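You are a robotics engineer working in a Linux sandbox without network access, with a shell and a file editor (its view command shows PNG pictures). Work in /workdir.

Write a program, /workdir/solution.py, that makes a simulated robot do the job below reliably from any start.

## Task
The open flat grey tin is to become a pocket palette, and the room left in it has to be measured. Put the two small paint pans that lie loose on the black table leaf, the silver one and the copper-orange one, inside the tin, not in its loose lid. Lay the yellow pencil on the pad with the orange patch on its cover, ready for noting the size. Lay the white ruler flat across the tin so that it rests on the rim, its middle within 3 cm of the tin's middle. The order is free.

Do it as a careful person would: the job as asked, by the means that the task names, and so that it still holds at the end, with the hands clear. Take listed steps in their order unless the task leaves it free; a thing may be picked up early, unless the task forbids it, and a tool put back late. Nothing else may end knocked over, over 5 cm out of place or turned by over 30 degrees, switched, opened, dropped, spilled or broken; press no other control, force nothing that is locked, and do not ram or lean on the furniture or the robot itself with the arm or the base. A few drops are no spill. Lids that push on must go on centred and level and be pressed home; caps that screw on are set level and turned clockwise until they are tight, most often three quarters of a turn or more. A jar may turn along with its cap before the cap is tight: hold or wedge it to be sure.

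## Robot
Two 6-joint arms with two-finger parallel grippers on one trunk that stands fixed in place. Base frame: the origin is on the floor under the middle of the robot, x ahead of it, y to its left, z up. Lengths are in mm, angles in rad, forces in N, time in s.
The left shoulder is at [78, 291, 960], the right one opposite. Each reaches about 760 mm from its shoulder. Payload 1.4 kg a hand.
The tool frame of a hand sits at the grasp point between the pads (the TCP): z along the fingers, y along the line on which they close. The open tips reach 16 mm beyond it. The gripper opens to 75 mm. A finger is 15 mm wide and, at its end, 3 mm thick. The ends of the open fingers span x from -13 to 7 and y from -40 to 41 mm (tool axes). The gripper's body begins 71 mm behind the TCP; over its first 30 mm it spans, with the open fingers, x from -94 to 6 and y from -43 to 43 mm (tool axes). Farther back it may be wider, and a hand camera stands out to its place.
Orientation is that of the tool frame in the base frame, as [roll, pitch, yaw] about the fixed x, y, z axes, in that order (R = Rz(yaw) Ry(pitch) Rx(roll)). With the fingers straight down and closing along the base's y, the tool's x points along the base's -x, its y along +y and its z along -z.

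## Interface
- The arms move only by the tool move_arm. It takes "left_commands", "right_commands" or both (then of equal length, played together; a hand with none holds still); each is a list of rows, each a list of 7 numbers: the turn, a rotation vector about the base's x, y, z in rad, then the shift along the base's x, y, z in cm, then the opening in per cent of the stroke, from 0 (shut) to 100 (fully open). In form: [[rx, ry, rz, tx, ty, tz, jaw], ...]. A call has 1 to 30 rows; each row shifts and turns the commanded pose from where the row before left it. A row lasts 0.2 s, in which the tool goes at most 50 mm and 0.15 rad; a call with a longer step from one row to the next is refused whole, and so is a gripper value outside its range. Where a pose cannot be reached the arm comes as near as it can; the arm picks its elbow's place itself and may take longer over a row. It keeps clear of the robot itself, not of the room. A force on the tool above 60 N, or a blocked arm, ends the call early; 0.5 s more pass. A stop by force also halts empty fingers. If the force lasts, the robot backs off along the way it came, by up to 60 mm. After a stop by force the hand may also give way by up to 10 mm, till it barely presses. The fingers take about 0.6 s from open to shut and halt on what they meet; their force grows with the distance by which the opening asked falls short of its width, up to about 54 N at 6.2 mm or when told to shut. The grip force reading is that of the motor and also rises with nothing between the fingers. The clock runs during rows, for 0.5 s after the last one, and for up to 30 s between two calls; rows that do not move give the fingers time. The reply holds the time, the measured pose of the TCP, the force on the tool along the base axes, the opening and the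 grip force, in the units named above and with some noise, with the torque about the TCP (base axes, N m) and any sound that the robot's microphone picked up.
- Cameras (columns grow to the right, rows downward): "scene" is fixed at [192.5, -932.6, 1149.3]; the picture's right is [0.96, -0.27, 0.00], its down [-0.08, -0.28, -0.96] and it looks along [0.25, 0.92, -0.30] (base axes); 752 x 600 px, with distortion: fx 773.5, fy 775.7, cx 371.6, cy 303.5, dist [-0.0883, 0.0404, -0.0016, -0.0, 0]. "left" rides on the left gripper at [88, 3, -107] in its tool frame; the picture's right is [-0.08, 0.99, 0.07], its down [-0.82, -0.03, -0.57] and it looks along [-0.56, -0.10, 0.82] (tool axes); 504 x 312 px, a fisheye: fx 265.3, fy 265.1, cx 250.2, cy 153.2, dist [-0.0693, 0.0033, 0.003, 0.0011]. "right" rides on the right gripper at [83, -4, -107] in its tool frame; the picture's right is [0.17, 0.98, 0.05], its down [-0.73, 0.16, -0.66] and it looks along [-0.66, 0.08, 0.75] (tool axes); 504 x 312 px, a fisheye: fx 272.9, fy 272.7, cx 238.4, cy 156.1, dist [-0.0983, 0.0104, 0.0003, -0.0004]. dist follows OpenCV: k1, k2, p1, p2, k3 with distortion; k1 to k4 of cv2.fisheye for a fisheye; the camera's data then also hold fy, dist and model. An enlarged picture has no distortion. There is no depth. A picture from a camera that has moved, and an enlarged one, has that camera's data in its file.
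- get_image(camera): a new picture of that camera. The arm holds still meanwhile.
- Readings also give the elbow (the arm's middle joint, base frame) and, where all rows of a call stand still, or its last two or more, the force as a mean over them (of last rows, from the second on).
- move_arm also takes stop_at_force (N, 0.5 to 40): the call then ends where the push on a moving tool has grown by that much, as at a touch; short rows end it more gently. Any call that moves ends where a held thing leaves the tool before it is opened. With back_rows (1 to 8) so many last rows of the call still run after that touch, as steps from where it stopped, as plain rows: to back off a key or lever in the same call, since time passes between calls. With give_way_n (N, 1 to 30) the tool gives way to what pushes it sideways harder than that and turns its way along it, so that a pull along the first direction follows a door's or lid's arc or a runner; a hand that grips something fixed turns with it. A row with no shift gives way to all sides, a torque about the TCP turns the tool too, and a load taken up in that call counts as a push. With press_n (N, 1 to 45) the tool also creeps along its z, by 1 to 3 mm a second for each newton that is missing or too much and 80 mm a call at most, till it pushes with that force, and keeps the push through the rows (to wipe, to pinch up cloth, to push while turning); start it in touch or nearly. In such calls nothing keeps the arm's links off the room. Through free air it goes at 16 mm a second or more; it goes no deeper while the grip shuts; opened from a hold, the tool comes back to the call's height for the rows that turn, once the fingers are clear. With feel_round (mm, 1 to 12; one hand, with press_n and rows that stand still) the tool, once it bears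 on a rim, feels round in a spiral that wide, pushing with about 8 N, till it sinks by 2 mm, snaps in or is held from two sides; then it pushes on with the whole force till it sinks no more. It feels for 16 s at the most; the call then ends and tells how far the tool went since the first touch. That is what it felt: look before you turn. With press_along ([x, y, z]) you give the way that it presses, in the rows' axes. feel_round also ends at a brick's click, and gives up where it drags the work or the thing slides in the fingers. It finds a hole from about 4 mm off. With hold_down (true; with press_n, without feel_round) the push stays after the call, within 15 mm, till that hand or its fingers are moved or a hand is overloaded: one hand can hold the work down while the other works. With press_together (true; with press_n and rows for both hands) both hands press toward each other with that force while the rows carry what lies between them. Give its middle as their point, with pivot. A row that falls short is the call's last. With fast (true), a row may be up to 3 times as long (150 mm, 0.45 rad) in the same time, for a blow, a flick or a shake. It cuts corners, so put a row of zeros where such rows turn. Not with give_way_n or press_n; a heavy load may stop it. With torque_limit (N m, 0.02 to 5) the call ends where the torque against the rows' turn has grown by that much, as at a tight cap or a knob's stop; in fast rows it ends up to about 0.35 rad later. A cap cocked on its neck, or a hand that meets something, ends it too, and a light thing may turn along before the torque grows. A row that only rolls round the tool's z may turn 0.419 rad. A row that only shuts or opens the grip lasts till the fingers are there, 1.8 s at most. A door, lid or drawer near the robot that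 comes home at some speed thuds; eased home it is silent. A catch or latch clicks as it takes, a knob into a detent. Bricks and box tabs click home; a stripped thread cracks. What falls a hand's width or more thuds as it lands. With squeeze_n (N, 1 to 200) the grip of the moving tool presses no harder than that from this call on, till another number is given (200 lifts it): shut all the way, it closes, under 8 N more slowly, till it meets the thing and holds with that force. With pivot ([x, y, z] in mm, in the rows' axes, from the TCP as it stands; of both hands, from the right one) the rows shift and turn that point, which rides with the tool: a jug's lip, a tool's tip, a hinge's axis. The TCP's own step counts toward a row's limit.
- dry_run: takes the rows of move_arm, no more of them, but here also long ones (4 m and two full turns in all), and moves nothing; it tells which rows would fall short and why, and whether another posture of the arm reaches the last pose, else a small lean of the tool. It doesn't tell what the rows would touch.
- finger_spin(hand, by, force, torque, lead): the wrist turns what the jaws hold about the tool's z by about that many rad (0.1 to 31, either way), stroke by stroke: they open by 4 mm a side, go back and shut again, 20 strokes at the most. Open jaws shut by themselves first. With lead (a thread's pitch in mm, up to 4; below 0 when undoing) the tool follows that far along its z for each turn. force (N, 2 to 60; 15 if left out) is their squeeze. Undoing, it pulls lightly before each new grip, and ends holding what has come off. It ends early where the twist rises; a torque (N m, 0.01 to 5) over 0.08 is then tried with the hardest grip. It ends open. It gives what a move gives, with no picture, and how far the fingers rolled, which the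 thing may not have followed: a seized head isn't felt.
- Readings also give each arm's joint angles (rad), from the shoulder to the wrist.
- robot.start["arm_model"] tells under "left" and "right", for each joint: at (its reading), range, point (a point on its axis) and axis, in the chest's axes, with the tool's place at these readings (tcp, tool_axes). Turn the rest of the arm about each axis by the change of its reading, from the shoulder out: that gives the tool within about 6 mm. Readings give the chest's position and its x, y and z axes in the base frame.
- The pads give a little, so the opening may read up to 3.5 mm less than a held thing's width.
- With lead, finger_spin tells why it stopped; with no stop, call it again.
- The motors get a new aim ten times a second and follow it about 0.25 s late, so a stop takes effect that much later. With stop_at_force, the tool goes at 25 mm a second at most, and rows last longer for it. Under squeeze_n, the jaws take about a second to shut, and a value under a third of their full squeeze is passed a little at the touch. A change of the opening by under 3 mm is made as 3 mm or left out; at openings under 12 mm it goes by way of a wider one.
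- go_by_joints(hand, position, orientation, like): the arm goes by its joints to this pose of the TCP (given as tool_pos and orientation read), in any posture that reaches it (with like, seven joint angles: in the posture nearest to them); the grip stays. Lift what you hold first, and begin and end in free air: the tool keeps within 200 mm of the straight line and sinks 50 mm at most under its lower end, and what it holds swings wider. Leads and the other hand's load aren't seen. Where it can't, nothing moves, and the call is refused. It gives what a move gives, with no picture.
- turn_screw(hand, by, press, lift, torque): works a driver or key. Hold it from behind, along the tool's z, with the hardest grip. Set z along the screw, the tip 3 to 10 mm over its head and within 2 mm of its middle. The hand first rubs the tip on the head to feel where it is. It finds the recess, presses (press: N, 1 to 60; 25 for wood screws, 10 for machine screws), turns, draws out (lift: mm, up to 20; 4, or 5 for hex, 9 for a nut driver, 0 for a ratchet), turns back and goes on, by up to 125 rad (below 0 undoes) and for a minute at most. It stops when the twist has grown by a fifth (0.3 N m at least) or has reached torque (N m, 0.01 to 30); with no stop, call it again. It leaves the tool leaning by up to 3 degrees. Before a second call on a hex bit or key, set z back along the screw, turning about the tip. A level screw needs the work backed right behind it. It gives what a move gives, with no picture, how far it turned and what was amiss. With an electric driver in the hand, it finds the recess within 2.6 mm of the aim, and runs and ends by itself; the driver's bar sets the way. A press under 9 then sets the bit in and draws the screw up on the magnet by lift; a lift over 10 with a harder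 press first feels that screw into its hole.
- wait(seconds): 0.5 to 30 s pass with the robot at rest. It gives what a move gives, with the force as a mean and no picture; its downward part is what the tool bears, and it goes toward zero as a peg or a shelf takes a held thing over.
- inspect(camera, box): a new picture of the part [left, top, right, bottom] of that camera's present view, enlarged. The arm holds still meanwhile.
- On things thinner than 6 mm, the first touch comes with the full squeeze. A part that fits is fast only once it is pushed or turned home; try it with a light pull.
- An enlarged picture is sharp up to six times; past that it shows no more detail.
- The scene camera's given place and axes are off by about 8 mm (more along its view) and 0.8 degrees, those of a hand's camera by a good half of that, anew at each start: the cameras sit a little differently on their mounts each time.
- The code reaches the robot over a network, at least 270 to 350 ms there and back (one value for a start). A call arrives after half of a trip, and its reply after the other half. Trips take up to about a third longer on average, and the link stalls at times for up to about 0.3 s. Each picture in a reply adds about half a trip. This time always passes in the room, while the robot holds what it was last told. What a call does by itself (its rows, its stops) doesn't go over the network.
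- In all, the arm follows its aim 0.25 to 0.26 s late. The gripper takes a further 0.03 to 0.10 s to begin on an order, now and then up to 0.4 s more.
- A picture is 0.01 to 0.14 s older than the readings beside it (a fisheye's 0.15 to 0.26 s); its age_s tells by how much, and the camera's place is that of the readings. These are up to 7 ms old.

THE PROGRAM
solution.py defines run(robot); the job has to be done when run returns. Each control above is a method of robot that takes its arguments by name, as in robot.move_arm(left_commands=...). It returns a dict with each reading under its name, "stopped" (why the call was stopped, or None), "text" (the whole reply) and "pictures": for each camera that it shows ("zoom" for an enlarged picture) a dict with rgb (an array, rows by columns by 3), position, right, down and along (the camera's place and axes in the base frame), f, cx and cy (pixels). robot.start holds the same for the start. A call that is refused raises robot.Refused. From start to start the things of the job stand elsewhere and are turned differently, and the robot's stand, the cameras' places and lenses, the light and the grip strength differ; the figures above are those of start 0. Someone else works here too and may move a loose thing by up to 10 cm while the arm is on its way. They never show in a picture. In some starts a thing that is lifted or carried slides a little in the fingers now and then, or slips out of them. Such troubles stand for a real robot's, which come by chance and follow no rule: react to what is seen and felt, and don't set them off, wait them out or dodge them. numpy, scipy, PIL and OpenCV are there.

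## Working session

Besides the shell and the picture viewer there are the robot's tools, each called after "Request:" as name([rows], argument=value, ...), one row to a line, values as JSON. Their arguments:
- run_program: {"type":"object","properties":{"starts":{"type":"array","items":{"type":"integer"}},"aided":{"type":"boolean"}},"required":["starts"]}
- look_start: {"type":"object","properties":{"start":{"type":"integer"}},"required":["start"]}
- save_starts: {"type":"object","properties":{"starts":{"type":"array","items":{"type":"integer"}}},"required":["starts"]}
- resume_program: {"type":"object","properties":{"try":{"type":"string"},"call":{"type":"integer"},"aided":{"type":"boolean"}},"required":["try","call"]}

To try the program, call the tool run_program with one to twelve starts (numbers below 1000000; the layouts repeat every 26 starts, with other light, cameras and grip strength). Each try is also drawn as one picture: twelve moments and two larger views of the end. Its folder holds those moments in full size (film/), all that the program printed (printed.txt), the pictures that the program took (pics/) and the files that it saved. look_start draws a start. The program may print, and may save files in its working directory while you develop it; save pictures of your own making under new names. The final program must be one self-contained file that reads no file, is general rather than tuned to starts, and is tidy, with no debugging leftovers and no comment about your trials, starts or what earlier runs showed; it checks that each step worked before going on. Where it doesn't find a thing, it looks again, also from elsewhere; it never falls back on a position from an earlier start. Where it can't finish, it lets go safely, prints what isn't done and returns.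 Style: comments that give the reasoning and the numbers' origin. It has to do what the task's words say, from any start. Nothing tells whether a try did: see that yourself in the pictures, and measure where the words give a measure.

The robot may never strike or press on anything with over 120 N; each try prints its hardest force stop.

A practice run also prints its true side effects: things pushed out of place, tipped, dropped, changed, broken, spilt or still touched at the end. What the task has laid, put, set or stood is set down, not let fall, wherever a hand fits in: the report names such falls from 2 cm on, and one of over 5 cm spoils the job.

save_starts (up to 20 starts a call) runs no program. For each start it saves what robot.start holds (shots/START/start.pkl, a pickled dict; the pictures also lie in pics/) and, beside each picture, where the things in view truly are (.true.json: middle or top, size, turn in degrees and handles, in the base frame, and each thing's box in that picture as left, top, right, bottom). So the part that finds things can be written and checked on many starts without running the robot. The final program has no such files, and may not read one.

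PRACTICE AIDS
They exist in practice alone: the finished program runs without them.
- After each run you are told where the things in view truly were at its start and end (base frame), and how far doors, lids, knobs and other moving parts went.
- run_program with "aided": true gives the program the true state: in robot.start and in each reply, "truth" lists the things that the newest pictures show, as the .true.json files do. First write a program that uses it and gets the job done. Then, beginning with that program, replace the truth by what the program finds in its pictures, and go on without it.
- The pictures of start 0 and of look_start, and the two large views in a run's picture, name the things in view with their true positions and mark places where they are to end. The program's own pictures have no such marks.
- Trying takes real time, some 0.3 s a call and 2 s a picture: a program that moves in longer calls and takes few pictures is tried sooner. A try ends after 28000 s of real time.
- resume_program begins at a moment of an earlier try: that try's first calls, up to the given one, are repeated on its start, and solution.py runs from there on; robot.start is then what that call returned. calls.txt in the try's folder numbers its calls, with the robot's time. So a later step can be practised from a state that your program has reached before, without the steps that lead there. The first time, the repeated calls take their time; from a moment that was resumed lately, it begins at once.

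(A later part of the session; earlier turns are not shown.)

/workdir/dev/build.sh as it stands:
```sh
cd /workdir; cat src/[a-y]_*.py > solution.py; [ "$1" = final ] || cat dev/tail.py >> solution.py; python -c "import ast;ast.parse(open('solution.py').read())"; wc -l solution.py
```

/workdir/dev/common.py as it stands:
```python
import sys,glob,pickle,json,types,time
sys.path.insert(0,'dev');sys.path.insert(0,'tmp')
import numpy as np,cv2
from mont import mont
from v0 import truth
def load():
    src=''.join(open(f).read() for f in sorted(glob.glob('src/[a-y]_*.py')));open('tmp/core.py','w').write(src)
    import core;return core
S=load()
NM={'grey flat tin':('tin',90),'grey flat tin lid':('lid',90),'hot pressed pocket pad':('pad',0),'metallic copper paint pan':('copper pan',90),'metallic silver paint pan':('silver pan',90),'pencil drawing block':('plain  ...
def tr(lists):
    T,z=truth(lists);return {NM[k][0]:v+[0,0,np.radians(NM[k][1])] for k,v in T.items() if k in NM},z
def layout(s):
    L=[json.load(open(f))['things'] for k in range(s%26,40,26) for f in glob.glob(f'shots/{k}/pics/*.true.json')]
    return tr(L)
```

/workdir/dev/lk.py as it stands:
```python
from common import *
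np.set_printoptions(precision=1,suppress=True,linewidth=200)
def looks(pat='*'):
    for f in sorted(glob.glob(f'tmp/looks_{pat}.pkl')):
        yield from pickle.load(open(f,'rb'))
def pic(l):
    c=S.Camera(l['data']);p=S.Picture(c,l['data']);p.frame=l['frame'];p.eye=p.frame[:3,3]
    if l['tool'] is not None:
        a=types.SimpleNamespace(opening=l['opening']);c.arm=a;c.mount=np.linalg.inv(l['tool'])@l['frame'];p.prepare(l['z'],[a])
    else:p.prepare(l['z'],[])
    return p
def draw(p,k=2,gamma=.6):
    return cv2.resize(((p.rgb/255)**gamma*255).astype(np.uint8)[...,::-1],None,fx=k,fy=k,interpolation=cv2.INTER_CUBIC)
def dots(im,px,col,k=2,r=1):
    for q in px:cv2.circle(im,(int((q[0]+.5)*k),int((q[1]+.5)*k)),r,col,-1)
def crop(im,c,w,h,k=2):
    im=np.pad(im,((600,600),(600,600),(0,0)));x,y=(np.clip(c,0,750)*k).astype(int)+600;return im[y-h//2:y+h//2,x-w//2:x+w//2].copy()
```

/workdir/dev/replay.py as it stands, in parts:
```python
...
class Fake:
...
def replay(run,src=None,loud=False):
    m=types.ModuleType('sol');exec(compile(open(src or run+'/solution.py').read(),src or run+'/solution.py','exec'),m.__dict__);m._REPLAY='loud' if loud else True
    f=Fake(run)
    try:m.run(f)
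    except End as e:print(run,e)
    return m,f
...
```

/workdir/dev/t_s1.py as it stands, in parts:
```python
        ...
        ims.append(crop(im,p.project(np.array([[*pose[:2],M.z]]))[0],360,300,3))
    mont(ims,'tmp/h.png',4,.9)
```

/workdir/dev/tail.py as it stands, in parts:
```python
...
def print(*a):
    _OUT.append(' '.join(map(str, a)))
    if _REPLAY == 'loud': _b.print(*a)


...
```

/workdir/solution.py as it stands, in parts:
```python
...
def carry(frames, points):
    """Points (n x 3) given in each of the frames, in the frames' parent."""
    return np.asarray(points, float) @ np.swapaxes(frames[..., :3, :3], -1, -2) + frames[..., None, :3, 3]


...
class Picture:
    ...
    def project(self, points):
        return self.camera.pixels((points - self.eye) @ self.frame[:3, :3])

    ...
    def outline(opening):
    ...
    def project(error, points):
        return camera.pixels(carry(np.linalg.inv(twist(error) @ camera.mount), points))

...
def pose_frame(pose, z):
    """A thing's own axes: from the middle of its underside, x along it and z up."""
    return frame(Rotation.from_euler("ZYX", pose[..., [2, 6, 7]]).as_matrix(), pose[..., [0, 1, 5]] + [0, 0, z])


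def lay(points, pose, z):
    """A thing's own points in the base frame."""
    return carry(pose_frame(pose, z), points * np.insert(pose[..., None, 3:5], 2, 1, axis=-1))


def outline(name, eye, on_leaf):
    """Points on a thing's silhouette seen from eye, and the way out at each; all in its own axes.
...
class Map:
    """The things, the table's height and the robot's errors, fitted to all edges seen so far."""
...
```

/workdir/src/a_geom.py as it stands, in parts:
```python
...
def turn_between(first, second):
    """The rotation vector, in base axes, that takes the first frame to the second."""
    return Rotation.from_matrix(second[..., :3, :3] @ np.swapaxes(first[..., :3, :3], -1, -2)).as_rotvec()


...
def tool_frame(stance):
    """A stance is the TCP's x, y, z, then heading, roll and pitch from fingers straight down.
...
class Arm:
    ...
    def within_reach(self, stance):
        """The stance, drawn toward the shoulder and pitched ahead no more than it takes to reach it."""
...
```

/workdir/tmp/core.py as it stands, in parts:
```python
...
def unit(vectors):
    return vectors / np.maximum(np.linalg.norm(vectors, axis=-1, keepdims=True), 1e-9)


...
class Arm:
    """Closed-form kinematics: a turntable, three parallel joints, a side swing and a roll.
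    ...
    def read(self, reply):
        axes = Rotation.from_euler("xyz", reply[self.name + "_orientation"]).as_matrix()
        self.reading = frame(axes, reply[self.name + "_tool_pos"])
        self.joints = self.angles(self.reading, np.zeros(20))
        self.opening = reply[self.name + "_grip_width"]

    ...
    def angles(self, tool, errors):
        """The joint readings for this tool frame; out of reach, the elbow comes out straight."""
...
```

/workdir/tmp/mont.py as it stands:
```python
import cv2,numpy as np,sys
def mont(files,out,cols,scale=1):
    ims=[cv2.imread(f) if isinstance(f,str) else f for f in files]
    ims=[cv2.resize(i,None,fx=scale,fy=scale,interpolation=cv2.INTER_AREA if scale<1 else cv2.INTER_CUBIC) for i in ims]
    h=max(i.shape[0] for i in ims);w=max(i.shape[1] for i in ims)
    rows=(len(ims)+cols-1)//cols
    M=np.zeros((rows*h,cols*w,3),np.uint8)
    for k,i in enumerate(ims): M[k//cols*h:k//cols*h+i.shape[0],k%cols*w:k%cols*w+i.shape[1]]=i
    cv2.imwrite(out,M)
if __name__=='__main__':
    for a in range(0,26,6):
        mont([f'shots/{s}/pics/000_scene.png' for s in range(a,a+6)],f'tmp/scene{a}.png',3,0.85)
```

```bash
cd /workdir && cat > dev/t_q.py <<'EOF'
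# commanded joints (dead-reckoned from the start reading) against read joints
from lk import *
from scipy.spatial.transform import Rotation as R
Z=np.zeros(20)
def series(run,h):
    st,L=pickle.load(open(run+'/log.pkl','rb'))
    a=S.Arm(h,st);C=a.reading.copy();out=[]
    for i,(n,kw,r) in enumerate(L):
        if h+'_commands' in kw and not isinstance(r,str):
            Q=[a.angles(C,Z)]
            for row in kw[h+'_commands']:
                C[:3,:3]=R.from_rotvec(row[:3]).as_matrix()@C[:3,:3];C[:3,3]+=np.array(row[3:6])*10
                Q.append(a.angles(C,Z))
            q0=a.joints;a.read(r);out.append((i+1,np.array(Q),q0,a.joints,C.copy(),a.reading.copy()))
    return a,out
if __name__=='__main__':
    a,out=series(sys.argv[1],sys.argv[2]);np.set_printoptions(precision=0,formatter={'float':'{:5.0f}'.format})
    for i,Q,q0,q,C,T in out:
        if int(sys.argv[3])<=i<=int(sys.argv[4]):print(i,len(Q)-1,'bend%.2f'%q[2],'dcmd',(Q[-1]-Q[0])[:4]*1e3,'dq',(q-q0)[:4]*1e3,'lag',(Q[-1]-q)*1e3)
EOF
python dev/t_q.py runs/009_start3 left 20 50; python dev/t_q.py runs/009_start1 left 0 50
```

```text
22 17 bend0.91 dcmd [  -24   161  -208   200] dq [  -21   164  -216   199] lag [   -2    13    -8     7    -7     7]
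26 25 bend0.39 dcmd [ -527   533  -512  -585] dq [ -527   539  -523  -578] lag [   -2     8     4     1     0     2]
28 6 bend0.51 dcmd [   -4    15   102  -105] dq [   -2    13   120  -117] lag [   -4    10   -14    12     4     0]
29 5 bend0.45 dcmd [   -0   -22   -27    -4] dq [   -1     1   -53    21] lag [   -3   -13    11   -14     8    -5]
30 5 bend0.46 dcmd [   -3    26    20     8] dq [   -2    12     9     6] lag [   -4     1    23   -12    -9    -3]
31 4 bend0.49 dcmd [   -0   -23     0    -8] dq [   -2   -12    31   -22] lag [   -2   -11    -8     3    -3     4]
32 4 bend0.46 dcmd [    9    -3   -20    -3] dq [    4    -6   -32    -2] lag [    4    -8     3     2     8     6]
33 5 bend0.50 dcmd [   -2    27    24    18] dq [   -1     6    38     9] lag [    2    14   -11    11     3     5]
35 6 bend0.44 dcmd [   -7    36   -30   -43] dq [   -3    47   -59   -18] lag [   -2     3    18   -14   -10    -0]
36 5 bend0.49 dcmd [   -4     3    24    15] dq [   -3   -11    47   -23] lag [   -3    17    -5    24   -14     3]
37 2 bend0.47 dcmd [    0     0     0     0] dq [   -0     6   -18    22] lag [   -2    11    13     2   -13    -0]
38 9 bend0.39 dcmd [    2   -44   -91   104] dq [    0   -14   -79   108] lag [   -1   -19     2    -1    -8     2]
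40 30 bend0.43 dcmd [   29     7    37  -250] dq [   25   -23    43  -255] lag [    2    11    -3     4    -8   -11]
42 4 bend0.52 dcmd [    2   -29    77   -58] dq [    3    -1    84   -53] lag [    2   -17   -11    -2    -1    -8]
43 6 bend0.48 dcmd [   -3   -12   -28    -6] dq [   -1   -17   -43     1] lag [   -0   -11     4    -9     3     4]
44 6 bend0.49 dcmd [    1    31    23    18] dq [   -0    13    14    21] lag [    1     6    13   -12     2     3]
45 4 bend0.46 dcmd [    2     2   -22   -13] dq [    1     7   -32    -6] lag [    1     0    22   -19     1    -3]
46 4 bend0.49 dcmd [   -0    -5    22    18] dq [   -1     2    37     1] lag [    1    -7     8    -2     0    -3]
47 5 bend0.49 dcmd [   -0   -22   -25   -11] dq [    0   -19    -2   -13] lag [    1   -10   -15    -0    -5     3]
48 9 bend0.57 dcmd [   -4    37    80   -84] dq [   -4     6    79   -84] lag [    0    21   -15    -1    -8    -0]
49 3 bend0.56 dcmd [    0     5    -5    -2] dq [    0    10    -9     1] lag [    0    16   -11    -4    -5    -2]
50 3 bend0.56 dcmd [    0     5    -6    -2] dq [    1     3    -4    -3] lag [   -0    19   -13    -3    -4     2]
1 21 bend2.00 dcmd [  249  -698   726 -1149] dq [  243  -692   719 -1139] lag [    6    -5     7   -10     9     6]
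2 2 bend2.00 dcmd [    0     0     0     0] dq [    0     0     0     0] lag [    6    -5     7   -10     9     6]
5 3 bend2.01 dcmd [    3    20     1    -6] dq [    8    10     4    -9] lag [    1     5     4    -7    -0     3]
6 2 bend2.01 dcmd [    0     0     0     0] dq [    0     0     0     0] lag [    1     5     4    -7    -0     3]
10 19 bend1.18 dcmd [ -481   804  -842  1130] dq [ -477   798  -826  1116] lag [   -3    10   -12     6     8    -3]
13 15 bend0.93 dcmd [  230   294  -246   -30] dq [  223   295  -252   -21] lag [    5     9    -6    -3    -3    -8]
16 17 bend1.44 dcmd [  -54  -338   520  -702] dq [  -53  -319   512  -703] lag [    4   -10     2    -2     8     8]
19 11 bend1.12 dcmd [  365   201  -341   550] dq [  366   177  -326   542] lag [    3    14   -14     7    -4     5]
22 17 bend0.91 dcmd [  -21   153  -192   189] dq [  -15   160  -204   198] lag [   -3     8    -1    -2    -4     5]
26 21 bend0.37 dcmd [ -626   501  -545   -86] dq [ -631   497  -542   -79] lag [    2    12    -5    -9     6     0]
28 7 bend0.61 dcmd [  -34   -84   257  -180] dq [  -27   -51   241  -181] lag [   -4   -21    12    -8     1    -5]
29 4 bend0.62 dcmd [   -5   -14     2     7] dq [   -4   -14    13    -1] lag [   -5   -22     1    -1   -10     2]
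30 3 bend0.61 dcmd [    1    -3   -19    -3] dq [   -2   -14   -12    -5] lag [   -3   -11    -5     1    -4     2]
31 5 bend0.62 dcmd [    4    28    21     9] dq [    2     6    14     9] lag [   -0    11     2     1    -0    -4]
32 3 bend0.61 dcmd [    1     3   -18   -13] dq [   -1     5   -10    -9] lag [    1    10    -6    -3     2    -4]
33 3 bend0.62 dcmd [    1    -4    16    11] dq [    3     2    10     3] lag [   -1     4    -0     4     1    -0]
35 7 bend0.60 dcmd [   15    42   -18   -46] dq [   11    39   -27   -28] lag [    3     7     8   -14    -5     2]
36 4 bend0.62 dcmd [   -1     6    22    -4] dq [    2    -5    27   -25] lag [    0    17     3     7   -10    -4]
37 3 bend0.61 dcmd [    2     3   -16    18] dq [    0     5   -11    17] lag [    2    15    -1     8     3     5]
38 2 bend0.61 dcmd [    0     0     0     0] dq [   -1    -0     1     0] lag [    2    15    -2     8     6     5]
39 9 bend0.53 dcmd [    1   -36   -94   112] dq [   -0    -8   -86   113] lag [    3   -13   -10     6     3     5]
41 23 bend0.57 dcmd [  341   -19    48   -26] dq [  340   -40    38   -18] lag [    4     9    -1    -2    -3    -7]
43 5 bend0.73 dcmd [  -28   -77   164   -95] dq [  -19   -54   161   -97] lag [   -5   -14     2    -0    -3    -5]
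44 4 bend0.72 dcmd [   -2   -10    -7     6] dq [   -3    -5    -7     6] lag [   -4   -19     1     1    -0     4]
45 8 bend0.77 dcmd [   -0    33    64   -80] dq [   -0     4    53   -68] lag [   -4    10    12   -10    -2     2]
46 3 bend0.79 dcmd [   -1     5     1    -4] dq [   -1    -0    17   -16] lag [   -4    16    -4     1    -6    -1]
47 3 bend0.79 dcmd [   -1     5     1    -4] dq [    0     2     3    -7] lag [   -6    18    -7     5    -8    -2]
48 3 bend0.78 dcmd [   -1     5     0    -4] dq [   -2     7    -9     7] lag [   -4    17     3    -6    -9    -2]
49 3 bend0.79 dcmd [   -1     5     0    -4] dq [   -3    -1     3   -10] lag [   -3    23     0     0    -2    -4]
```

```bash
cd /workdir && cat src/a_geom.py > solution.py && cat >> solution.py <<'EOF'

import pickle
def run(robot):
    a=Arm('left',robot.start);L=[];Z=np.zeros(20)
    def mv(rows,tag):
        kw=dict(left_commands=[list(map(float,r))+[50] for r in rows]);r=robot.move_arm(**kw);r['tag']=tag;a.read(r);L.append(('move_arm',kw,r))
    def go(st):
        T=tool_frame(st);d=np.r_[turn_between(a.reading,T),(T[:3,3]-a.reading[:3,3])/10];mv([d/20]*20,'go')
    z=np.zeros(6)
    for st in ([480,150,950,0,0,0.1],[640,100,950,-0.3,0,0.6]):
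        go(a.within_reach(np.array(st,float))-[9,0,0,0,0,0])
        for _ in range(4):mv([z],'zero')
        for name,d in(('z',[0,0,0,0,0,-.15]),('y',[0,0,0,0,.1,0]),('x',[0,0,0,-.1,0,0])):
            d=np.array(d)
            for s in(1,-1):
                for _ in range(12):mv([d*s],name+str(s))
        for _ in range(4):
            mv([[0,0,0,0,0,.5]]*5,'up');mv([z],'zero');mv([[0,0,0,0,0,-.5]]*5,'down');mv([z],'zero')
    pickle.dump((robot.start,L),open('log.pkl','wb'))
EOF
```

```text
(no output)
```

Request:
run_program(starts=[3], aided=true)

```text
start 3: the program ran to its end; ended at 209 s after 186 calls; force stops 0; side effects: ruler lies in pencil tin, not on its rim; picture: runs/010_start3/film.png
truly, at the start (base frame, mm): metallic silver paint pan middle [562.0, -42.0, 791.0], turned -7.0 degrees; grey flat tin top [649.0, 19.0, 788.0], turned -4.0 degrees; metallic copper paint pan middle [530.0, 131.0, 791.0], turned 3.0 degrees; pencil middle [669.0, -302.0, 788.0], turned 70.0 degrees; hot pressed pocket pad middle [677.0, -129.0, 791.0]; white ruler middle [563.0, 228.0, 786.0], turned 6.0 degrees; grey flat tin middle [649.0, 19.0, 793.0], turned -4.0 degrees
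truly, at the end (base frame, mm): metallic silver paint pan middle [562.0, -42.0, 791.0], turned -7.0 degrees; grey flat tin top [649.0, 19.0, 788.0], turned -4.0 degrees; metallic copper paint pan middle [530.0, 131.0, 791.0], turned 3.0 degrees; pencil middle [669.0, -302.0, 788.0], turned 70.0 degrees; hot pressed pocket pad middle [677.0, -129.0, 791.0]; white ruler middle [563.0, 228.0, 786.0], turned 6.0 degrees; grey flat tin middle [649.0, 19.0, 793.0], turned -4.0 degrees; grey flat tin lid middle [828.0, 180.0, 789.0], turned -107.0 degrees; pencil drawing block middle [829.0, -37.0, 789.0], turned -80.0 degrees; eraser middle [876.0, 84.0, 791.0], turned -15.0 degrees; sponge middle [743.0, 409.0, 800.0]
```

```bash
cd /workdir && sh dev/build.sh && cat > dev/t_q2.py <<'EOF'
from t_q import *
run=sorted(glob.glob('runs/010_*'))[0]
a,out=series(run,'left');st,L=pickle.load(open(run+'/log.pkl','rb'))
f=lambda v,w='%4.0f':''.join(w%x for x in v)
for (i,Q,q0,q,C,T),(n,kw,r) in list(zip(out,L))[int(sys.argv[1]):int(sys.argv[2])]:
    print('%-4s'%r['tag'],'T-C',f(T[:3,3]-C[:3,3],'%5.1f'),'rot',f(S.turn_between(C,T)*1e3),' lag',f((Q[-1]-q)*1e3))
EOF
python dev/t_q2.py 0 93
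```

```text
1425 solution.py
go   T-C  -1.0 -1.9  1.3 rot   -9  -5   5  lag    2  13 -17  11  -6   7
zero T-C  -1.0 -1.9  1.4 rot   -9  -5   5  lag    2  13 -16  11  -6   7
zero T-C  -1.0 -1.9  1.4 rot   -9  -5   5  lag    2  13 -16  11  -6   7
zero T-C  -1.0 -1.9  1.4 rot   -9  -5   5  lag    2  13 -16  11  -6   7
zero T-C  -1.0 -1.9  1.4 rot   -9  -5   5  lag    2  13 -16  11  -6   7
z1   T-C  -0.7 -2.2  2.8 rot   -9  -5   5  lag    2   8  -3   2  -6   8
z1   T-C  -0.1 -2.6  2.8 rot   -9  -7   5  lag    3   7  -0   3  -5   8
z1   T-C  -0.1 -2.7  4.1 rot   -9  -5   3  lag    3   2  13  -8  -6   6
z1   T-C  -1.3 -2.2  0.1 rot   -6   4   3  lag    3   0  -1  -2  -6   6
z1   T-C  -0.8 -2.2  1.4 rot   -7   2   5  lag    2  -1   6  -6  -6   8
z1   T-C  -1.4 -2.0 -0.7 rot   -5   6   3  lag    3  -1  -1  -2  -6   6
z1   T-C  -0.5 -2.9 -1.0 rot   -5   4   3  lag    4  -5   5  -2  -5   8
z1   T-C  -1.0 -2.3 -2.6 rot   -4   9   3  lag    3  -7   2  -2  -6   7
z1   T-C  -0.7 -2.3 -2.9 rot   -4   7   3  lag    3  -6  -1   2  -5   7
z1   T-C  -1.7 -2.1 -5.7 rot   -2  15   3  lag    3 -10  -6   3  -6   7
z1   T-C  -1.8 -2.5 -6.0 rot   -2  15   3  lag    4 -10  -7   4  -6   8
z1   T-C  -1.5 -2.2 -5.2 rot   -2  15   3  lag    3 -12  -1  -1  -6   7
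z-1  T-C  -1.7 -2.2 -5.2 rot   -2  15   3  lag    3 -11  -3   0  -6   7
z-1  T-C  -1.4 -2.3 -5.2 rot   -4  13   3  lag    3  -9  -6   4  -7   7
z-1  T-C  -0.8 -2.1 -5.0 rot   -4   9   3  lag    2  -6 -10   8  -6   6
z-1  T-C  -0.9 -2.4 -5.3 rot   -4   9   3  lag    3  -6 -11  10  -6   7
z-1  T-C  -1.5 -2.0 -4.5 rot   -4   9   3  lag    3  -2 -15  10  -6   6
z-1  T-C  -1.6 -1.5 -3.7 rot   -4   9   3  lag    2  -1 -14   7  -6   5
z-1  T-C  -1.9 -1.8 -3.9 rot   -4   9   3  lag    3   0 -17   9  -6   6
z-1  T-C  -0.9 -2.7 -1.0 rot   -7   2   3  lag    3   1  -7   5  -6   7
z-1  T-C  -0.9 -2.7 -1.7 rot   -7  -0   3  lag    4   5 -16  13  -6   7
z-1  T-C  -1.1 -2.7 -0.2 rot   -7  -1   3  lag    4   6 -12   8  -5   7
z-1  T-C  -1.9 -2.2 -1.3 rot   -6   4   3  lag    3   6 -16   8  -6   7
z-1  T-C  -2.1 -2.0 -0.5 rot   -7   3   3  lag    3   9 -18   8  -7   6
y1   T-C  -1.9 -2.8 -0.3 rot   -7   3   3  lag    4   5 -11   5  -6   8
y1   T-C  -1.7 -3.1 -0.3 rot   -7   3   3  lag    5   3  -8   3  -6   8
y1   T-C  -1.7 -4.1 -0.2 rot   -7   1   3  lag    7   4  -8   5  -6  11
y1   T-C  -1.3 -3.4 -1.0 rot   -6   2   3  lag    6   2  -8   6  -5   9
y1   T-C  -0.8 -3.4 -1.0 rot   -6   2   5  lag    5  -1  -3   3  -5  11
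y1   T-C  -0.7 -3.2 -0.9 rot   -6   2   5  lag    5  -1  -2   3  -5  10
y1   T-C  -0.3 -3.3 -1.0 rot   -6   2   5  lag    5  -4   2   1  -5  10
y1   T-C  -0.8 -4.0 -3.1 rot   -4   7   5  lag    6  -8   1   1  -4  12
y1   T-C  -1.3 -2.2 -5.6 rot   -0  14   6  lag    3 -10  -6   3  -4   9
y1   T-C  -1.0 -2.5 -5.7 rot   -0  14   6  lag    4 -13  -2   1  -4  10
y1   T-C  -0.9 -2.5 -5.6 rot   -0  14   6  lag    4 -13  -1   0  -4  10
y1   T-C  -0.6 -2.7 -5.6 rot   -0  14   6  lag    4 -15   3  -1  -4  10
y-1  T-C  -0.7 -1.8 -5.7 rot   -0  14   6  lag    2 -13  -1   1  -4   8
y-1  T-C  -0.9 -1.2 -5.9 rot   -0  14   4  lag    1 -10  -7   4  -4   5
y-1  T-C  -1.2 -0.9 -5.9 rot   -1  15   2  lag    1 -10  -8   4  -5   3
y-1  T-C  -1.2  0.0 -5.9 rot   -1  15   2  lag   -1  -8 -12   5  -5   1
y-1  T-C  -0.9  0.2 -5.1 rot   -1  13   2  lag   -2  -7  -9   4  -5   0
y-1  T-C   0.0  0.7 -4.2 rot   -2   9   1  lag   -3  -6  -7   5  -4  -1
y-1  T-C  -0.1  0.7 -2.3 rot   -4   6   3  lag   -3  -2  -6   4  -5   0
y-1  T-C   0.7  0.5  0.4 rot   -6  -1   3  lag   -3   1   0   2  -5   0
y-1  T-C   0.7 -0.4  1.2 rot   -7  -3   1  lag   -2   1   3   1  -5  -0
y-1  T-C   0.7  0.1  1.6 rot   -7  -4   1  lag   -3   3   1   2  -5  -1
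y-1  T-C   0.6  0.6  2.7 rot   -9  -6   1  lag   -4   8  -2   3  -6  -3
y-1  T-C   0.4  0.0  2.9 rot   -9  -6   1  lag   -3   7  -1   2  -6  -1
x1   T-C   0.8 -1.1  2.2 rot   -9  -5   1  lag   -1   2   6  -0  -6   1
x1   T-C  -0.2 -1.0 -2.5 rot   -5   6   1  lag   -0  -4  -3   3  -6   2
x1   T-C   0.2 -0.7 -4.0 rot   -4   9   1  lag   -1  -9  -1   3  -6   1
x1   T-C   0.7 -0.4 -4.8 rot   -2  12   1  lag   -2 -16   8  -3  -5   0
x1   T-C  -0.1 -0.1 -6.4 rot   -2  16   1  lag   -2 -15  -1   2  -7  -0
x1   T-C   0.6 -0.8 -6.7 rot   -2  16   1  lag   -1 -20   7  -1  -7   1
x1   T-C  -0.3 -0.1 -4.9 rot   -2  14   1  lag   -2 -12   0  -1  -6   0
x1   T-C  -0.2  0.3 -5.4 rot   -2  16   1  lag   -3 -14   2  -2  -7  -1
x1   T-C  -0.1  0.7 -5.1 rot   -2  14   1  lag   -4 -12  -2   1  -6  -2
x1   T-C  -1.1  0.1 -5.2 rot   -2  16   1  lag   -2 -10  -5   1  -7   0
x1   T-C  -0.9  0.5 -6.3 rot   -2  16   1  lag   -3  -9 -11   6  -7  -1
x1   T-C  -0.6  0.7 -5.7 rot   -2  16   1  lag   -4 -11  -5   2  -7  -2
x-1  T-C  -1.8  0.4 -5.7 rot   -2  16   1  lag   -2  -5 -16   6  -7  -0
x-1  T-C  -0.9 -0.2 -3.0 rot   -5   8   1  lag   -2  -1 -11   6  -7   0
x-1  T-C  -0.8 -0.7  1.1 rot   -7  -1   1  lag   -0   7  -7   3  -6   1
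x-1  T-C  -0.7 -0.7  1.7 rot   -9  -5   3  lag   -1  12 -14   9  -6   3
x-1  T-C  -0.7 -0.5  2.8 rot   -9  -5   3  lag   -1  11  -8   4  -6   2
x-1  T-C  -0.8 -0.8  2.7 rot   -9  -5   3  lag   -0  12  -9   5  -6   3
x-1  T-C  -0.5 -1.4  2.4 rot   -9  -5   3  lag    1   9  -6   4  -6   4
x-1  T-C   0.0 -1.6  3.5 rot   -9  -6   3  lag    1   6   4  -2  -6   4
x-1  T-C   0.1 -2.1  2.6 rot   -9  -6   3  lag    2   5   2   1  -6   5
x-1  T-C  -0.4 -1.7  2.4 rot   -9  -5   4  lag    1   8  -4   3  -6   6
x-1  T-C  -1.5 -1.8  2.4 rot   -9  -5   4  lag    2  15 -16   8  -6   6
x-1  T-C  -1.9 -1.6  2.4 rot   -9  -5   4  lag    2  18 -21  11  -6   6
up   T-C   4.1 -2.0 -1.8 rot  -15 -27   4  lag   -1  31 -62  61  -6   3
zero T-C   4.1 -2.3 -1.7 rot  -15 -29   4  lag   -0  33 -66  65  -5   4
down T-C  -1.5 -1.4 -5.9 rot   -2  11   3  lag    2  -2 -21  13  -5   6
zero T-C  -1.4 -1.3 -6.1 rot   -2  13   3  lag    1  -5 -17  10  -5   5
up   T-C   3.7 -2.7 -0.1 rot  -17 -33   4  lag    1  40 -71  68  -5   5
zero T-C   4.1 -3.4  0.0 rot  -17 -35   3  lag    2  39 -68  68  -5   5
down T-C   0.2 -1.8 -8.0 rot   -0  18   4  lag    1 -22   6  -0  -6   5
zero T-C   0.2 -1.7 -8.0 rot   -0  18   4  lag    1 -22   5  -0  -6   5
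up   T-C   2.7 -3.1 -0.9 rot  -15 -29   2  lag    2  40 -75  67  -5   5
zero T-C   2.8 -3.1 -0.9 rot  -15 -29   2  lag    2  39 -73  66  -5   5
down T-C  -0.9 -2.1 -6.4 rot    1  14   2  lag    3 -12  -5   4  -4   5
zero T-C  -0.9 -2.1 -6.5 rot    1  14   2  lag    3 -12  -6   4  -4   5
up   T-C   3.8 -3.7 -1.4 rot  -17 -32   2  lag    3  38 -73  71  -6   5
zero T-C   3.8 -3.7 -1.4 rot  -17 -32   2  lag    3  38 -73  71  -6   5
down T-C  -1.7 -2.3 -8.9 rot   -2   9   1  lag    4   3 -43  31  -4   6
zero T-C  -1.5 -1.4 -9.6 rot   -2  11   1  lag    2   2 -43  31  -5   4
```

```bash
cd /workdir && cat > dev/t_q3.py <<'EOF'
from t_q import *
run=sorted(glob.glob('runs/010_*'))[0]
a,out=series(run,'left');st,L=pickle.load(open(run+'/log.pkl','rb'))
f=lambda v,w='%4.0f':''.join(w%x for x in v)
print([k for k in L[0][2] if 'left' in k],L[0][2]['left_orientation'],L[0][2]['left_tool_pos'])
K=[k for k in L[0][2] if 'left' in k and 'joint' in k][0]
J=np.array([r[K] for _,_,r in L])
for k in range(int(sys.argv[1]),int(sys.argv[2])):
    i,Q,q0,q,C,T=out[k];r=L[k][2]
    print('%-4s'%r['tag'],'%.2f'%q[2],'T-C',f(T[:3,3]-C[:3,3],'%5.1f'),' dcmd',f((Q[-1]-Q[0])[:4]*1e3),' dq',f((q-q0)[:4]*1e3),' dJ',f((J[k]-J[k-1])[[0,1,3,4,5,6]]*1e3))
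EOF
python dev/t_q3.py 93 134; python dev/t_q3.py 146 178 | tail -n +2
```

```text
['left_tool_pos', 'left_orientation', 'left_wrist_force', 'left_ft_torque', 'left_grip_width', 'left_grip_force', 'left_joint angles', 'left_elbow', "left joints allow a turn about the tool's z of"] [-3.133, 0.105, -3.136] [470.0, 148.1, 951.3]
go   0.50 T-C  -0.5  1.0 -0.8  dcmd   -9 102-136-482  dq   -6  78-124-489  dJ    7  80-129-485   0-298
zero 0.50 T-C  -0.9  0.3 -0.4  dcmd    0   0   0   0  dq   -1  -1  -1   1  dJ    0  -1   0   0   0   2
zero 0.50 T-C  -0.9  0.3 -0.4  dcmd    0   0   0   0  dq    0   0   0   0  dJ    0   0   0   0   0   0
zero 0.50 T-C  -0.9  0.3 -0.4  dcmd    0   0   0   0  dq    0   0   0   0  dJ    0   0   0   0   0   0
zero 0.50 T-C  -0.9  0.3 -0.4  dcmd    0   0   0   0  dq    0   0   0   0  dJ    0   0   0   0   0   0
z1   0.50 T-C  -0.9  0.1  0.9  dcmd    0  -3  11  -9  dq   -0   0   0  -1  dJ    1   1   0   0   0   0
z1   0.50 T-C  -0.9 -0.0  2.3  dcmd    0  -3  11  -8  dq   -0   0   0  -0  dJ    0   0   0   0   0   0
z1   0.50 T-C  -0.7  0.6  0.7  dcmd    0  -3  11  -8  dq    1   3   6  -5  dJ   -1   0  10  -9   0  -2
z1   0.51 T-C  -0.6  0.5 -1.8  dcmd    0  -2  10  -8  dq   -0   3  10  -8  dJ    0   2  12 -11   0   0
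z1   0.54 T-C  -1.7  0.8 -6.0  dcmd    0  -2  10  -8  dq    0  -2  22 -13  dJ    0   0  18  -8   0   0
z1   0.55 T-C  -0.8  1.0 -6.4  dcmd    0  -2  10  -8  dq    1   0   8 -10  dJ    0   2   7  -9   0   0
z1   0.55 T-C  -0.9  0.7 -5.7  dcmd    0  -2  10  -8  dq   -1  -1   5  -4  dJ    0   0   2  -2   0   0
z1   0.56 T-C  -1.3  0.5 -7.1  dcmd    0  -2   9  -8  dq   -1   2   7  -5  dJ    0   0  10  -9   0   0
z1   0.57 T-C  -1.3  0.3 -9.2  dcmd    0  -2   9  -7  dq   -0   2   9  -8  dJ    1   0  12  -8   0   0
z1   0.58 T-C  -1.6  0.3-11.8  dcmd    0  -2   9  -7  dq    0   1  13 -10  dJ    0   2  16 -13   0   0
z1   0.59 T-C  -2.1  0.4-12.8  dcmd    0  -2   9  -7  dq   -0  -2  13  -9  dJ    0  -2   9  -6   0   0
z1   0.59 T-C  -1.8  0.6-11.5  dcmd    0  -1   9  -7  dq    0   1  -2   0  dJ    0   0   2  -2   0   0
z-1  0.59 T-C  -1.6  1.0-12.9  dcmd    0   1  -9   7  dq    1   0  -1   1  dJ   -1   0   0   0   0   0
z-1  0.59 T-C  -1.4  1.1-12.1  dcmd    0   2  -9   7  dq    0  -4  -1   1  dJ    0   0  -7   5   0   0
z-1  0.57 T-C  -0.1  0.3 -9.1  dcmd    0   2  -9   7  dq   -1   3 -20  10  dJ    0  -2 -14   7   0   0
z-1  0.56 T-C  -0.1  1.2 -7.8  dcmd    0   2  -9   7  dq    2  -1  -9   9  dJ   -2   0  -9   7   0   0
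z-1  0.55 T-C  -0.2  0.2 -6.4  dcmd    0   2  -9   8  dq   -2  -2  -6   4  dJ    2   0 -11   7   0   0
z-1  0.55 T-C  -0.2  0.2 -7.7  dcmd    0   2 -10   8  dq    0   0  -1   1  dJ    0   0   0   0   0   0
z-1  0.55 T-C  -1.3 -0.0 -8.7  dcmd    0   2 -10   8  dq   -1  -1  -1   5  dJ    1   0  -3   9   0   0
z-1  0.54 T-C  -1.1 -0.2 -6.7  dcmd    0   2 -10   8  dq   -0   1 -14  10  dJ    0   0 -12   8   0   0
z-1  0.52 T-C  -0.2 -0.2 -3.7  dcmd    0   2 -10   8  dq    0  -0 -14   8  dJ    0  -2 -13   7   0   0
z-1  0.52 T-C  -0.3 -0.0 -2.5  dcmd    0   3 -11   8  dq    0  -1  -8   7  dJ   -1   0 -12  11   0   0
z-1  0.49 T-C   0.5  0.1 -0.1  dcmd    0   3 -11   8  dq    1   6 -25  16  dJ    0   4 -21  12   0   0
z-1  0.48 T-C   0.4  0.1 -0.4  dcmd    0   3 -11   9  dq   -0   1  -7   6  dJ    0   0  -5   4   0   0
y1   0.48 T-C   0.4 -0.9 -0.4  dcmd    2  -3   5  -2  dq    0   0   0   0  dJ    0   0   0   0   0   0
y1   0.48 T-C   0.8 -1.1 -0.2  dcmd    2  -3   5  -2  dq    2   1  -3   2  dJ   -2   2  -2   1  -2  -2
y1   0.50 T-C  -0.3 -1.2 -3.6  dcmd    2  -3   5  -2  dq    1  -3  16  -6  dJ    0   0  11  -1   0  -2
y1   0.50 T-C  -0.5 -1.5 -5.1  dcmd    2  -3   5  -2  dq    1   0   5  -2  dJ   -2   0   3  -2  -2  -1
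y1   0.51 T-C  -0.6 -0.8 -7.3  dcmd    2  -3   5  -2  dq    3  -1   9  -4  dJ   -3   0   9  -4  -2  -2
y1   0.51 T-C  -1.0 -1.4 -8.6  dcmd    2  -3   5  -2  dq    1  -0   4  -1  dJ    0   0   2   0   0  -2
y1   0.51 T-C  -1.4 -1.8 -9.9  dcmd    2  -3   5  -2  dq    0   3  -2   4  dJ    0   0   3   0   0   0
y1   0.51 T-C  -1.2 -1.6-10.7  dcmd    2  -3   5  -2  dq    3   1   1   0  dJ   -4   0   2   0  -1  -2
y1   0.51 T-C  -1.2 -2.6-10.7  dcmd    2  -3   5  -2  dq    0   0   0   0  dJ    0   0   0   0   0   0
y1   0.52 T-C  -1.3 -2.0-12.2  dcmd    2  -2   5  -2  dq    3  -3  11  -6  dJ   -2   0   9  -3  -2  -3
y1   0.52 T-C  -1.0 -2.4-12.3  dcmd    2  -2   4  -2  dq    1   1  -1   0  dJ   -1   0   0   0  -2  -2
y1   0.52 T-C  -1.2 -2.2-12.1  dcmd    2  -2   4  -2  dq    2  -0  -1   3  dJ   -4  -6   5  -2  -1  -2
x1   0.49 T-C   0.6  1.3 -0.8  dcmd   -1  -8  15  -7  dq   -0   1  -4   2  dJ    0   0  -2   1   0   0
x1   0.52 T-C  -0.7  1.4 -7.7  dcmd   -1  -8  14  -6  dq   -1  -1  25  -9  dJ    2   2  21  -8   0   2
x1   0.52 T-C  -0.4  1.7 -9.3  dcmd   -1  -8  14  -6  dq    0   1   2   2  dJ    0  -2   7   0   0   0
x1   0.53 T-C  -0.7  1.7-12.0  dcmd   -1  -7  13  -6  dq   -1  -2  12  -4  dJ    0  -3  14  -6   0   0
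x1   0.54 T-C  -0.7  1.4-12.4  dcmd   -1  -7  13  -6  dq   -1  -7  14  -7  dJ    2  -2   5  -3   0   2
x1   0.55 T-C  -0.0  1.5-12.8  dcmd   -1  -7  13  -6  dq    0  -1   3  -1  dJ    0  -2   5   0   0   0
x1   0.57 T-C  -0.7  1.6-13.2  dcmd   -1  -7  12  -5  dq   -0 -12  23 -11  dJ    0 -12  23 -12   0   0
x1   0.59 T-C  -1.3  2.0-12.7  dcmd   -1  -7  12  -5  dq   -0 -12  21  -9  dJ    0 -12  21  -9   0   2
x1   0.59 T-C  -0.3  2.0-13.0  dcmd   -1  -7  12  -5  dq    0   1  -2   1  dJ    0   0   0   0   0   0
x1   0.61 T-C  -1.5  1.1-13.3  dcmd   -1  -7  12  -5  dq   -3 -12  23 -10  dJ    3 -10  21  -9   2   1
x1   0.62 T-C  -0.6  1.1-13.0  dcmd   -1  -6  11  -5  dq    0  -2   3  -2  dJ    0  -6   7  -5   0   0
x1   0.63 T-C  -1.6  1.2-12.3  dcmd   -1  -6  11  -5  dq   -1 -12  18  -6  dJ    2 -10  16  -5   0   0
x-1  0.63 T-C  -2.7  1.0-12.8  dcmd    1   6 -11   5  dq    0   1   0  -0  dJ    0   2   0   0   0   2
x-1  0.63 T-C  -2.2  0.4 -9.5  dcmd    1   6 -11   5  dq   -0  -2  -6  -2  dJ    0   0  -9   0   0  -2
x-1  0.61 T-C  -1.4 -0.1 -3.3  dcmd    1   7 -12   5  dq    0   1 -22  10  dJ    0  -2 -19   8   0   0
x-1  0.61 T-C  -2.3  0.1 -3.2  dcmd    1   7 -12   5  dq    0  -1   2  -2  dJ   -2   0   0   0   0   0
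x-1  0.60 T-C  -2.3  0.2 -0.2  dcmd    1   7 -12   5  dq    1  -0  -9   3  dJ    0   0 -11   4   0   0
x-1  0.57 T-C  -1.3 -0.7  1.9  dcmd    1   7 -12   5  dq   -0  12 -29  14  dJ    0  12 -28  12   0   0
x-1  0.56 T-C  -1.9 -1.2  1.7  dcmd    1   7 -13   6  dq   -1   4  -6   2  dJ    0   4  -3   2   0   0
x-1  0.54 T-C  -0.8 -0.5  1.0  dcmd    1   7 -13   6  dq    2  15 -25  12  dJ   -2  12 -21   9   0   0
x-1  0.54 T-C  -1.6 -0.6  0.7  dcmd    1   7 -13   6  dq   -0   1  -1  -0  dJ    0   1  -4   1   0   0
x-1  0.51 T-C   0.1 -1.6  0.6  dcmd    1   8 -14   6  dq   -0  18 -31  11  dJ    0  20 -33  13   0   0
x-1  0.50 T-C  -0.5 -1.4 -0.1  dcmd    1   8 -14   6  dq    1   7 -11   7  dJ    0   5  -8   7   0   0
x-1  0.48 T-C  -0.4 -2.2 -0.2  dcmd    1   8 -15   7  dq   -1   8 -14   5  dJ    0   9 -14   3   0   0
up   0.26 T-C  -1.4 -1.7  0.8  dcmd    0 107-308 201  dq    0  61-219 157  dJ    0  59-217 154   0   0
zero 0.26 T-C  -1.4 -1.7  0.8  dcmd    0   0   0   0  dq    0   0   0   0  dJ    0   0   0   0   0   0
down 0.48 T-C  -1.8 -1.3-12.1  dcmd    0-107 308-201  dq    1 -36 211-144  dJ    0 -33 204-138  -2   0
zero 0.48 T-C  -1.9 -1.3-12.3  dcmd    0   0   0   0  dq   -0  -1   3  -2  dJ    0   0   2   0   2   0
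up   0.26 T-C  -1.2 -1.3  0.1  dcmd    0 107-308 201  dq   -0  42-220 150  dJ    0  40-220 148   0   0
zero 0.26 T-C  -1.3 -1.3  0.3  dcmd    0   0   0   0  dq   -0  -0  -0   1  dJ    0   0   0   0   0   0
down 0.48 T-C  -1.4 -1.0-14.1  dcmd    0-107 308-201  dq    1 -37 219-151  dJ   -1 -38 225-153  -2   0
zero 0.48 T-C  -1.4 -1.0-14.2  dcmd    0   0   0   0  dq    0  -0   1  -1  dJ    0   0   0   0   0   0
```

```bash
cd /workdir && cat > dev/t_q4.py <<'EOF'
from t_q import *
np.set_printoptions(precision=0)
for run in sorted(glob.glob(sys.argv[1])):
  for h in('left','right'):
    a,out=series(run,h);E=[]
    for i,Q,q0,q,C,T in out:
        if len(Q)>30 or T[2,3]<812 or q[2]<.3:continue
        p=T[:3,3]-a.foot;o=S.unit(p*[1,1,0]);p=p-o*a.links[0];r=S.unit(p);s=np.cross([0,0,1],o);t=np.cross(r,s)
        d=T[:3,3]-C[:3,3];w=S.turn_between(C,T)
        E.append([p@o,d@r,d@s,d@t,w@s*1e3,w@o*1e3,w[2]*1e3])
    E=np.array(E)
    if len(E)<20:continue
    P=lambda v:np.percentile(v,[3,50,97]).round().astype(int) if len(v) else ''
    print(run[-2:],h[0],len(E),'rad',P(E[:,1]),'side',P(E[:,2]),'elev near',P(E[E[:,0]<450,3]),'far',P(E[E[:,0]>=450,3]),'pitch',P(E[:,4]),'roll',P(E[:,5]),'yaw',P(E[:,6]))
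EOF
python dev/t_q4.py 'runs/00[79]_*'
```

```text
t2 l 31 rad [-2  0  2] side [-3  0  2] elev near [-3  1  2] far [-12   5   9] pitch [-16  -5  18] roll [-10  -2   4] yaw [-14   1  11]
t3 l 33 rad [-3 -1  1] side [-3 -1  2] elev near [-4  0  2] far [-13   2   8] pitch [-13   3  27] roll [-5  0 11] yaw [-6  1  5]
t1 l 38 rad [-3  0  2] side [-2  0  2] elev near [-10   2   7] far [-11   3   8] pitch [-15  -1  23] roll [-6 -1  6] yaw [-11   0   8]
t2 l 44 rad [-2 -1  2] side [-3  0  3] elev near [-4  1  4] far [-14   4  10] pitch [-11  -4  24] roll [-6 -1  7] yaw [-8  1  8]
t2 r 31 rad [-5  0  3] side [-2  0  3] elev near [-4  0  3] far [-11   3  10] pitch [-12   0  21] roll [-6  3  8] yaw [-6 -1 10]
t3 l 92 rad [-2  0  3] side [-3  0  3] elev near [-3 -1  4] far [-12   4  20] pitch [-50  -3  23] roll [-7 -1  6] yaw [-11   1   8]
t3 r 47 rad [-4  0  3] side [-3  1  4] elev near [-5 -1  2] far [-14   2   7] pitch [-14  -4  13] roll [-5  2  6] yaw [-8 -1 12]
t4 l 29 rad [-2  0  1] side [-3  0  2] elev near [-3  0  4] far [-12   3   9] pitch [-13  -2  21] roll [-7 -1  9] yaw [-7  2  8]
t4 r 23 rad [-4  0  2] side [-3  0  1] elev near [-8  1  5] far [-10  -2   5] pitch [-13   7  16] roll [-6  1  4] yaw [-8 -1  8]
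t6 l 44 rad [-2 -1  1] side [-3  0  2] elev near [-5  0  3] far [-13   6  15] pitch [-17  -4  24] roll [-10  -3   5] yaw [-7  2 10]
t9 l 43 rad [-2  1  3] side [-4  0  2] elev near [-10   0   7] far [-13   6  11] pitch [-13  -5  22] roll [-9 -3  2] yaw [-7  2 10]
t9 r 31 rad [-1  0  1] side [-2  0  2] elev near [-11   1   8] far [-9  5  9] pitch [-16  -6  21] roll [-5  1  6] yaw [-9 -1  9]
```

```bash
cd /workdir && cat > dev/show.py <<'EOF'
# show.py run n1 n2 ... : looks of a run with the mapped outlines (red) and the edges used (green)
import sys;sys.path.insert(0,'dev');sys.path.insert(0,'tmp')
from replay import *
from mont import mont
from lk import draw,dots,crop
def render(m,ns,full=False):
    ims=[]
    for n,wanted,seen,p,poses,z,fr,load,tool in m._LOOKS:
        if n not in ns:continue
        p.frame=fr;p.eye=fr[:3,3];im=draw(p,2,.7);im[cv2.resize(p.clear,None,fx=2,fy=2)<.5,0]+=40
        for k,pose in poses.items():
            pts,_=m.outline(k,m.carry(np.linalg.inv(m.pose_frame(pose,z)),[p.eye])[0],pose[5]<1);dots(im,p.project(m.lay(pts,pose,z)),(0,0,255))
        for t in m._EDGES:
            if t.picture is p:dots(im,t.edges,(0,255,0))
        if not full:im=im[20:560,200:840]
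        cv2.putText(im,f'{n} {wanted}',(4,16),0,.55,(0,255,255));ims.append(im)
    return ims
def play(run,upto=9999,src=None,loud=False):
    m=types.ModuleType('sol');exec(compile(open(src or run+'/solution.py').read(),'sol','exec'),m.__dict__);m._REPLAY='loud' if loud else True;m._EDGES=[]
    note=m.Map.note
    def n2(s,t,seen):m._EDGES.append(seen);m._WORLD=s;note(s,t,seen)
    m.Map.note=n2;f=Fake(run);f.log=f.log[:upto]
    try:m.run(f)
    except End as e:pass
    return m,f
if __name__=='__main__':
    ims=[];full='full' in sys.argv
    for a in sys.argv[1:]:
        if ':' in a:
            run,ns=a.split(':');ns=list(map(int,ns.split(',')));ims+=render(play('runs/'+run,max(ns))[0],ns,full)
    mont(ims,'tmp/h.png',2 if full else 3,.8)
EOF
python dev/show.py 009_start1:27,34,42,50 009_start3:27,51
```

```text
(no output)
```

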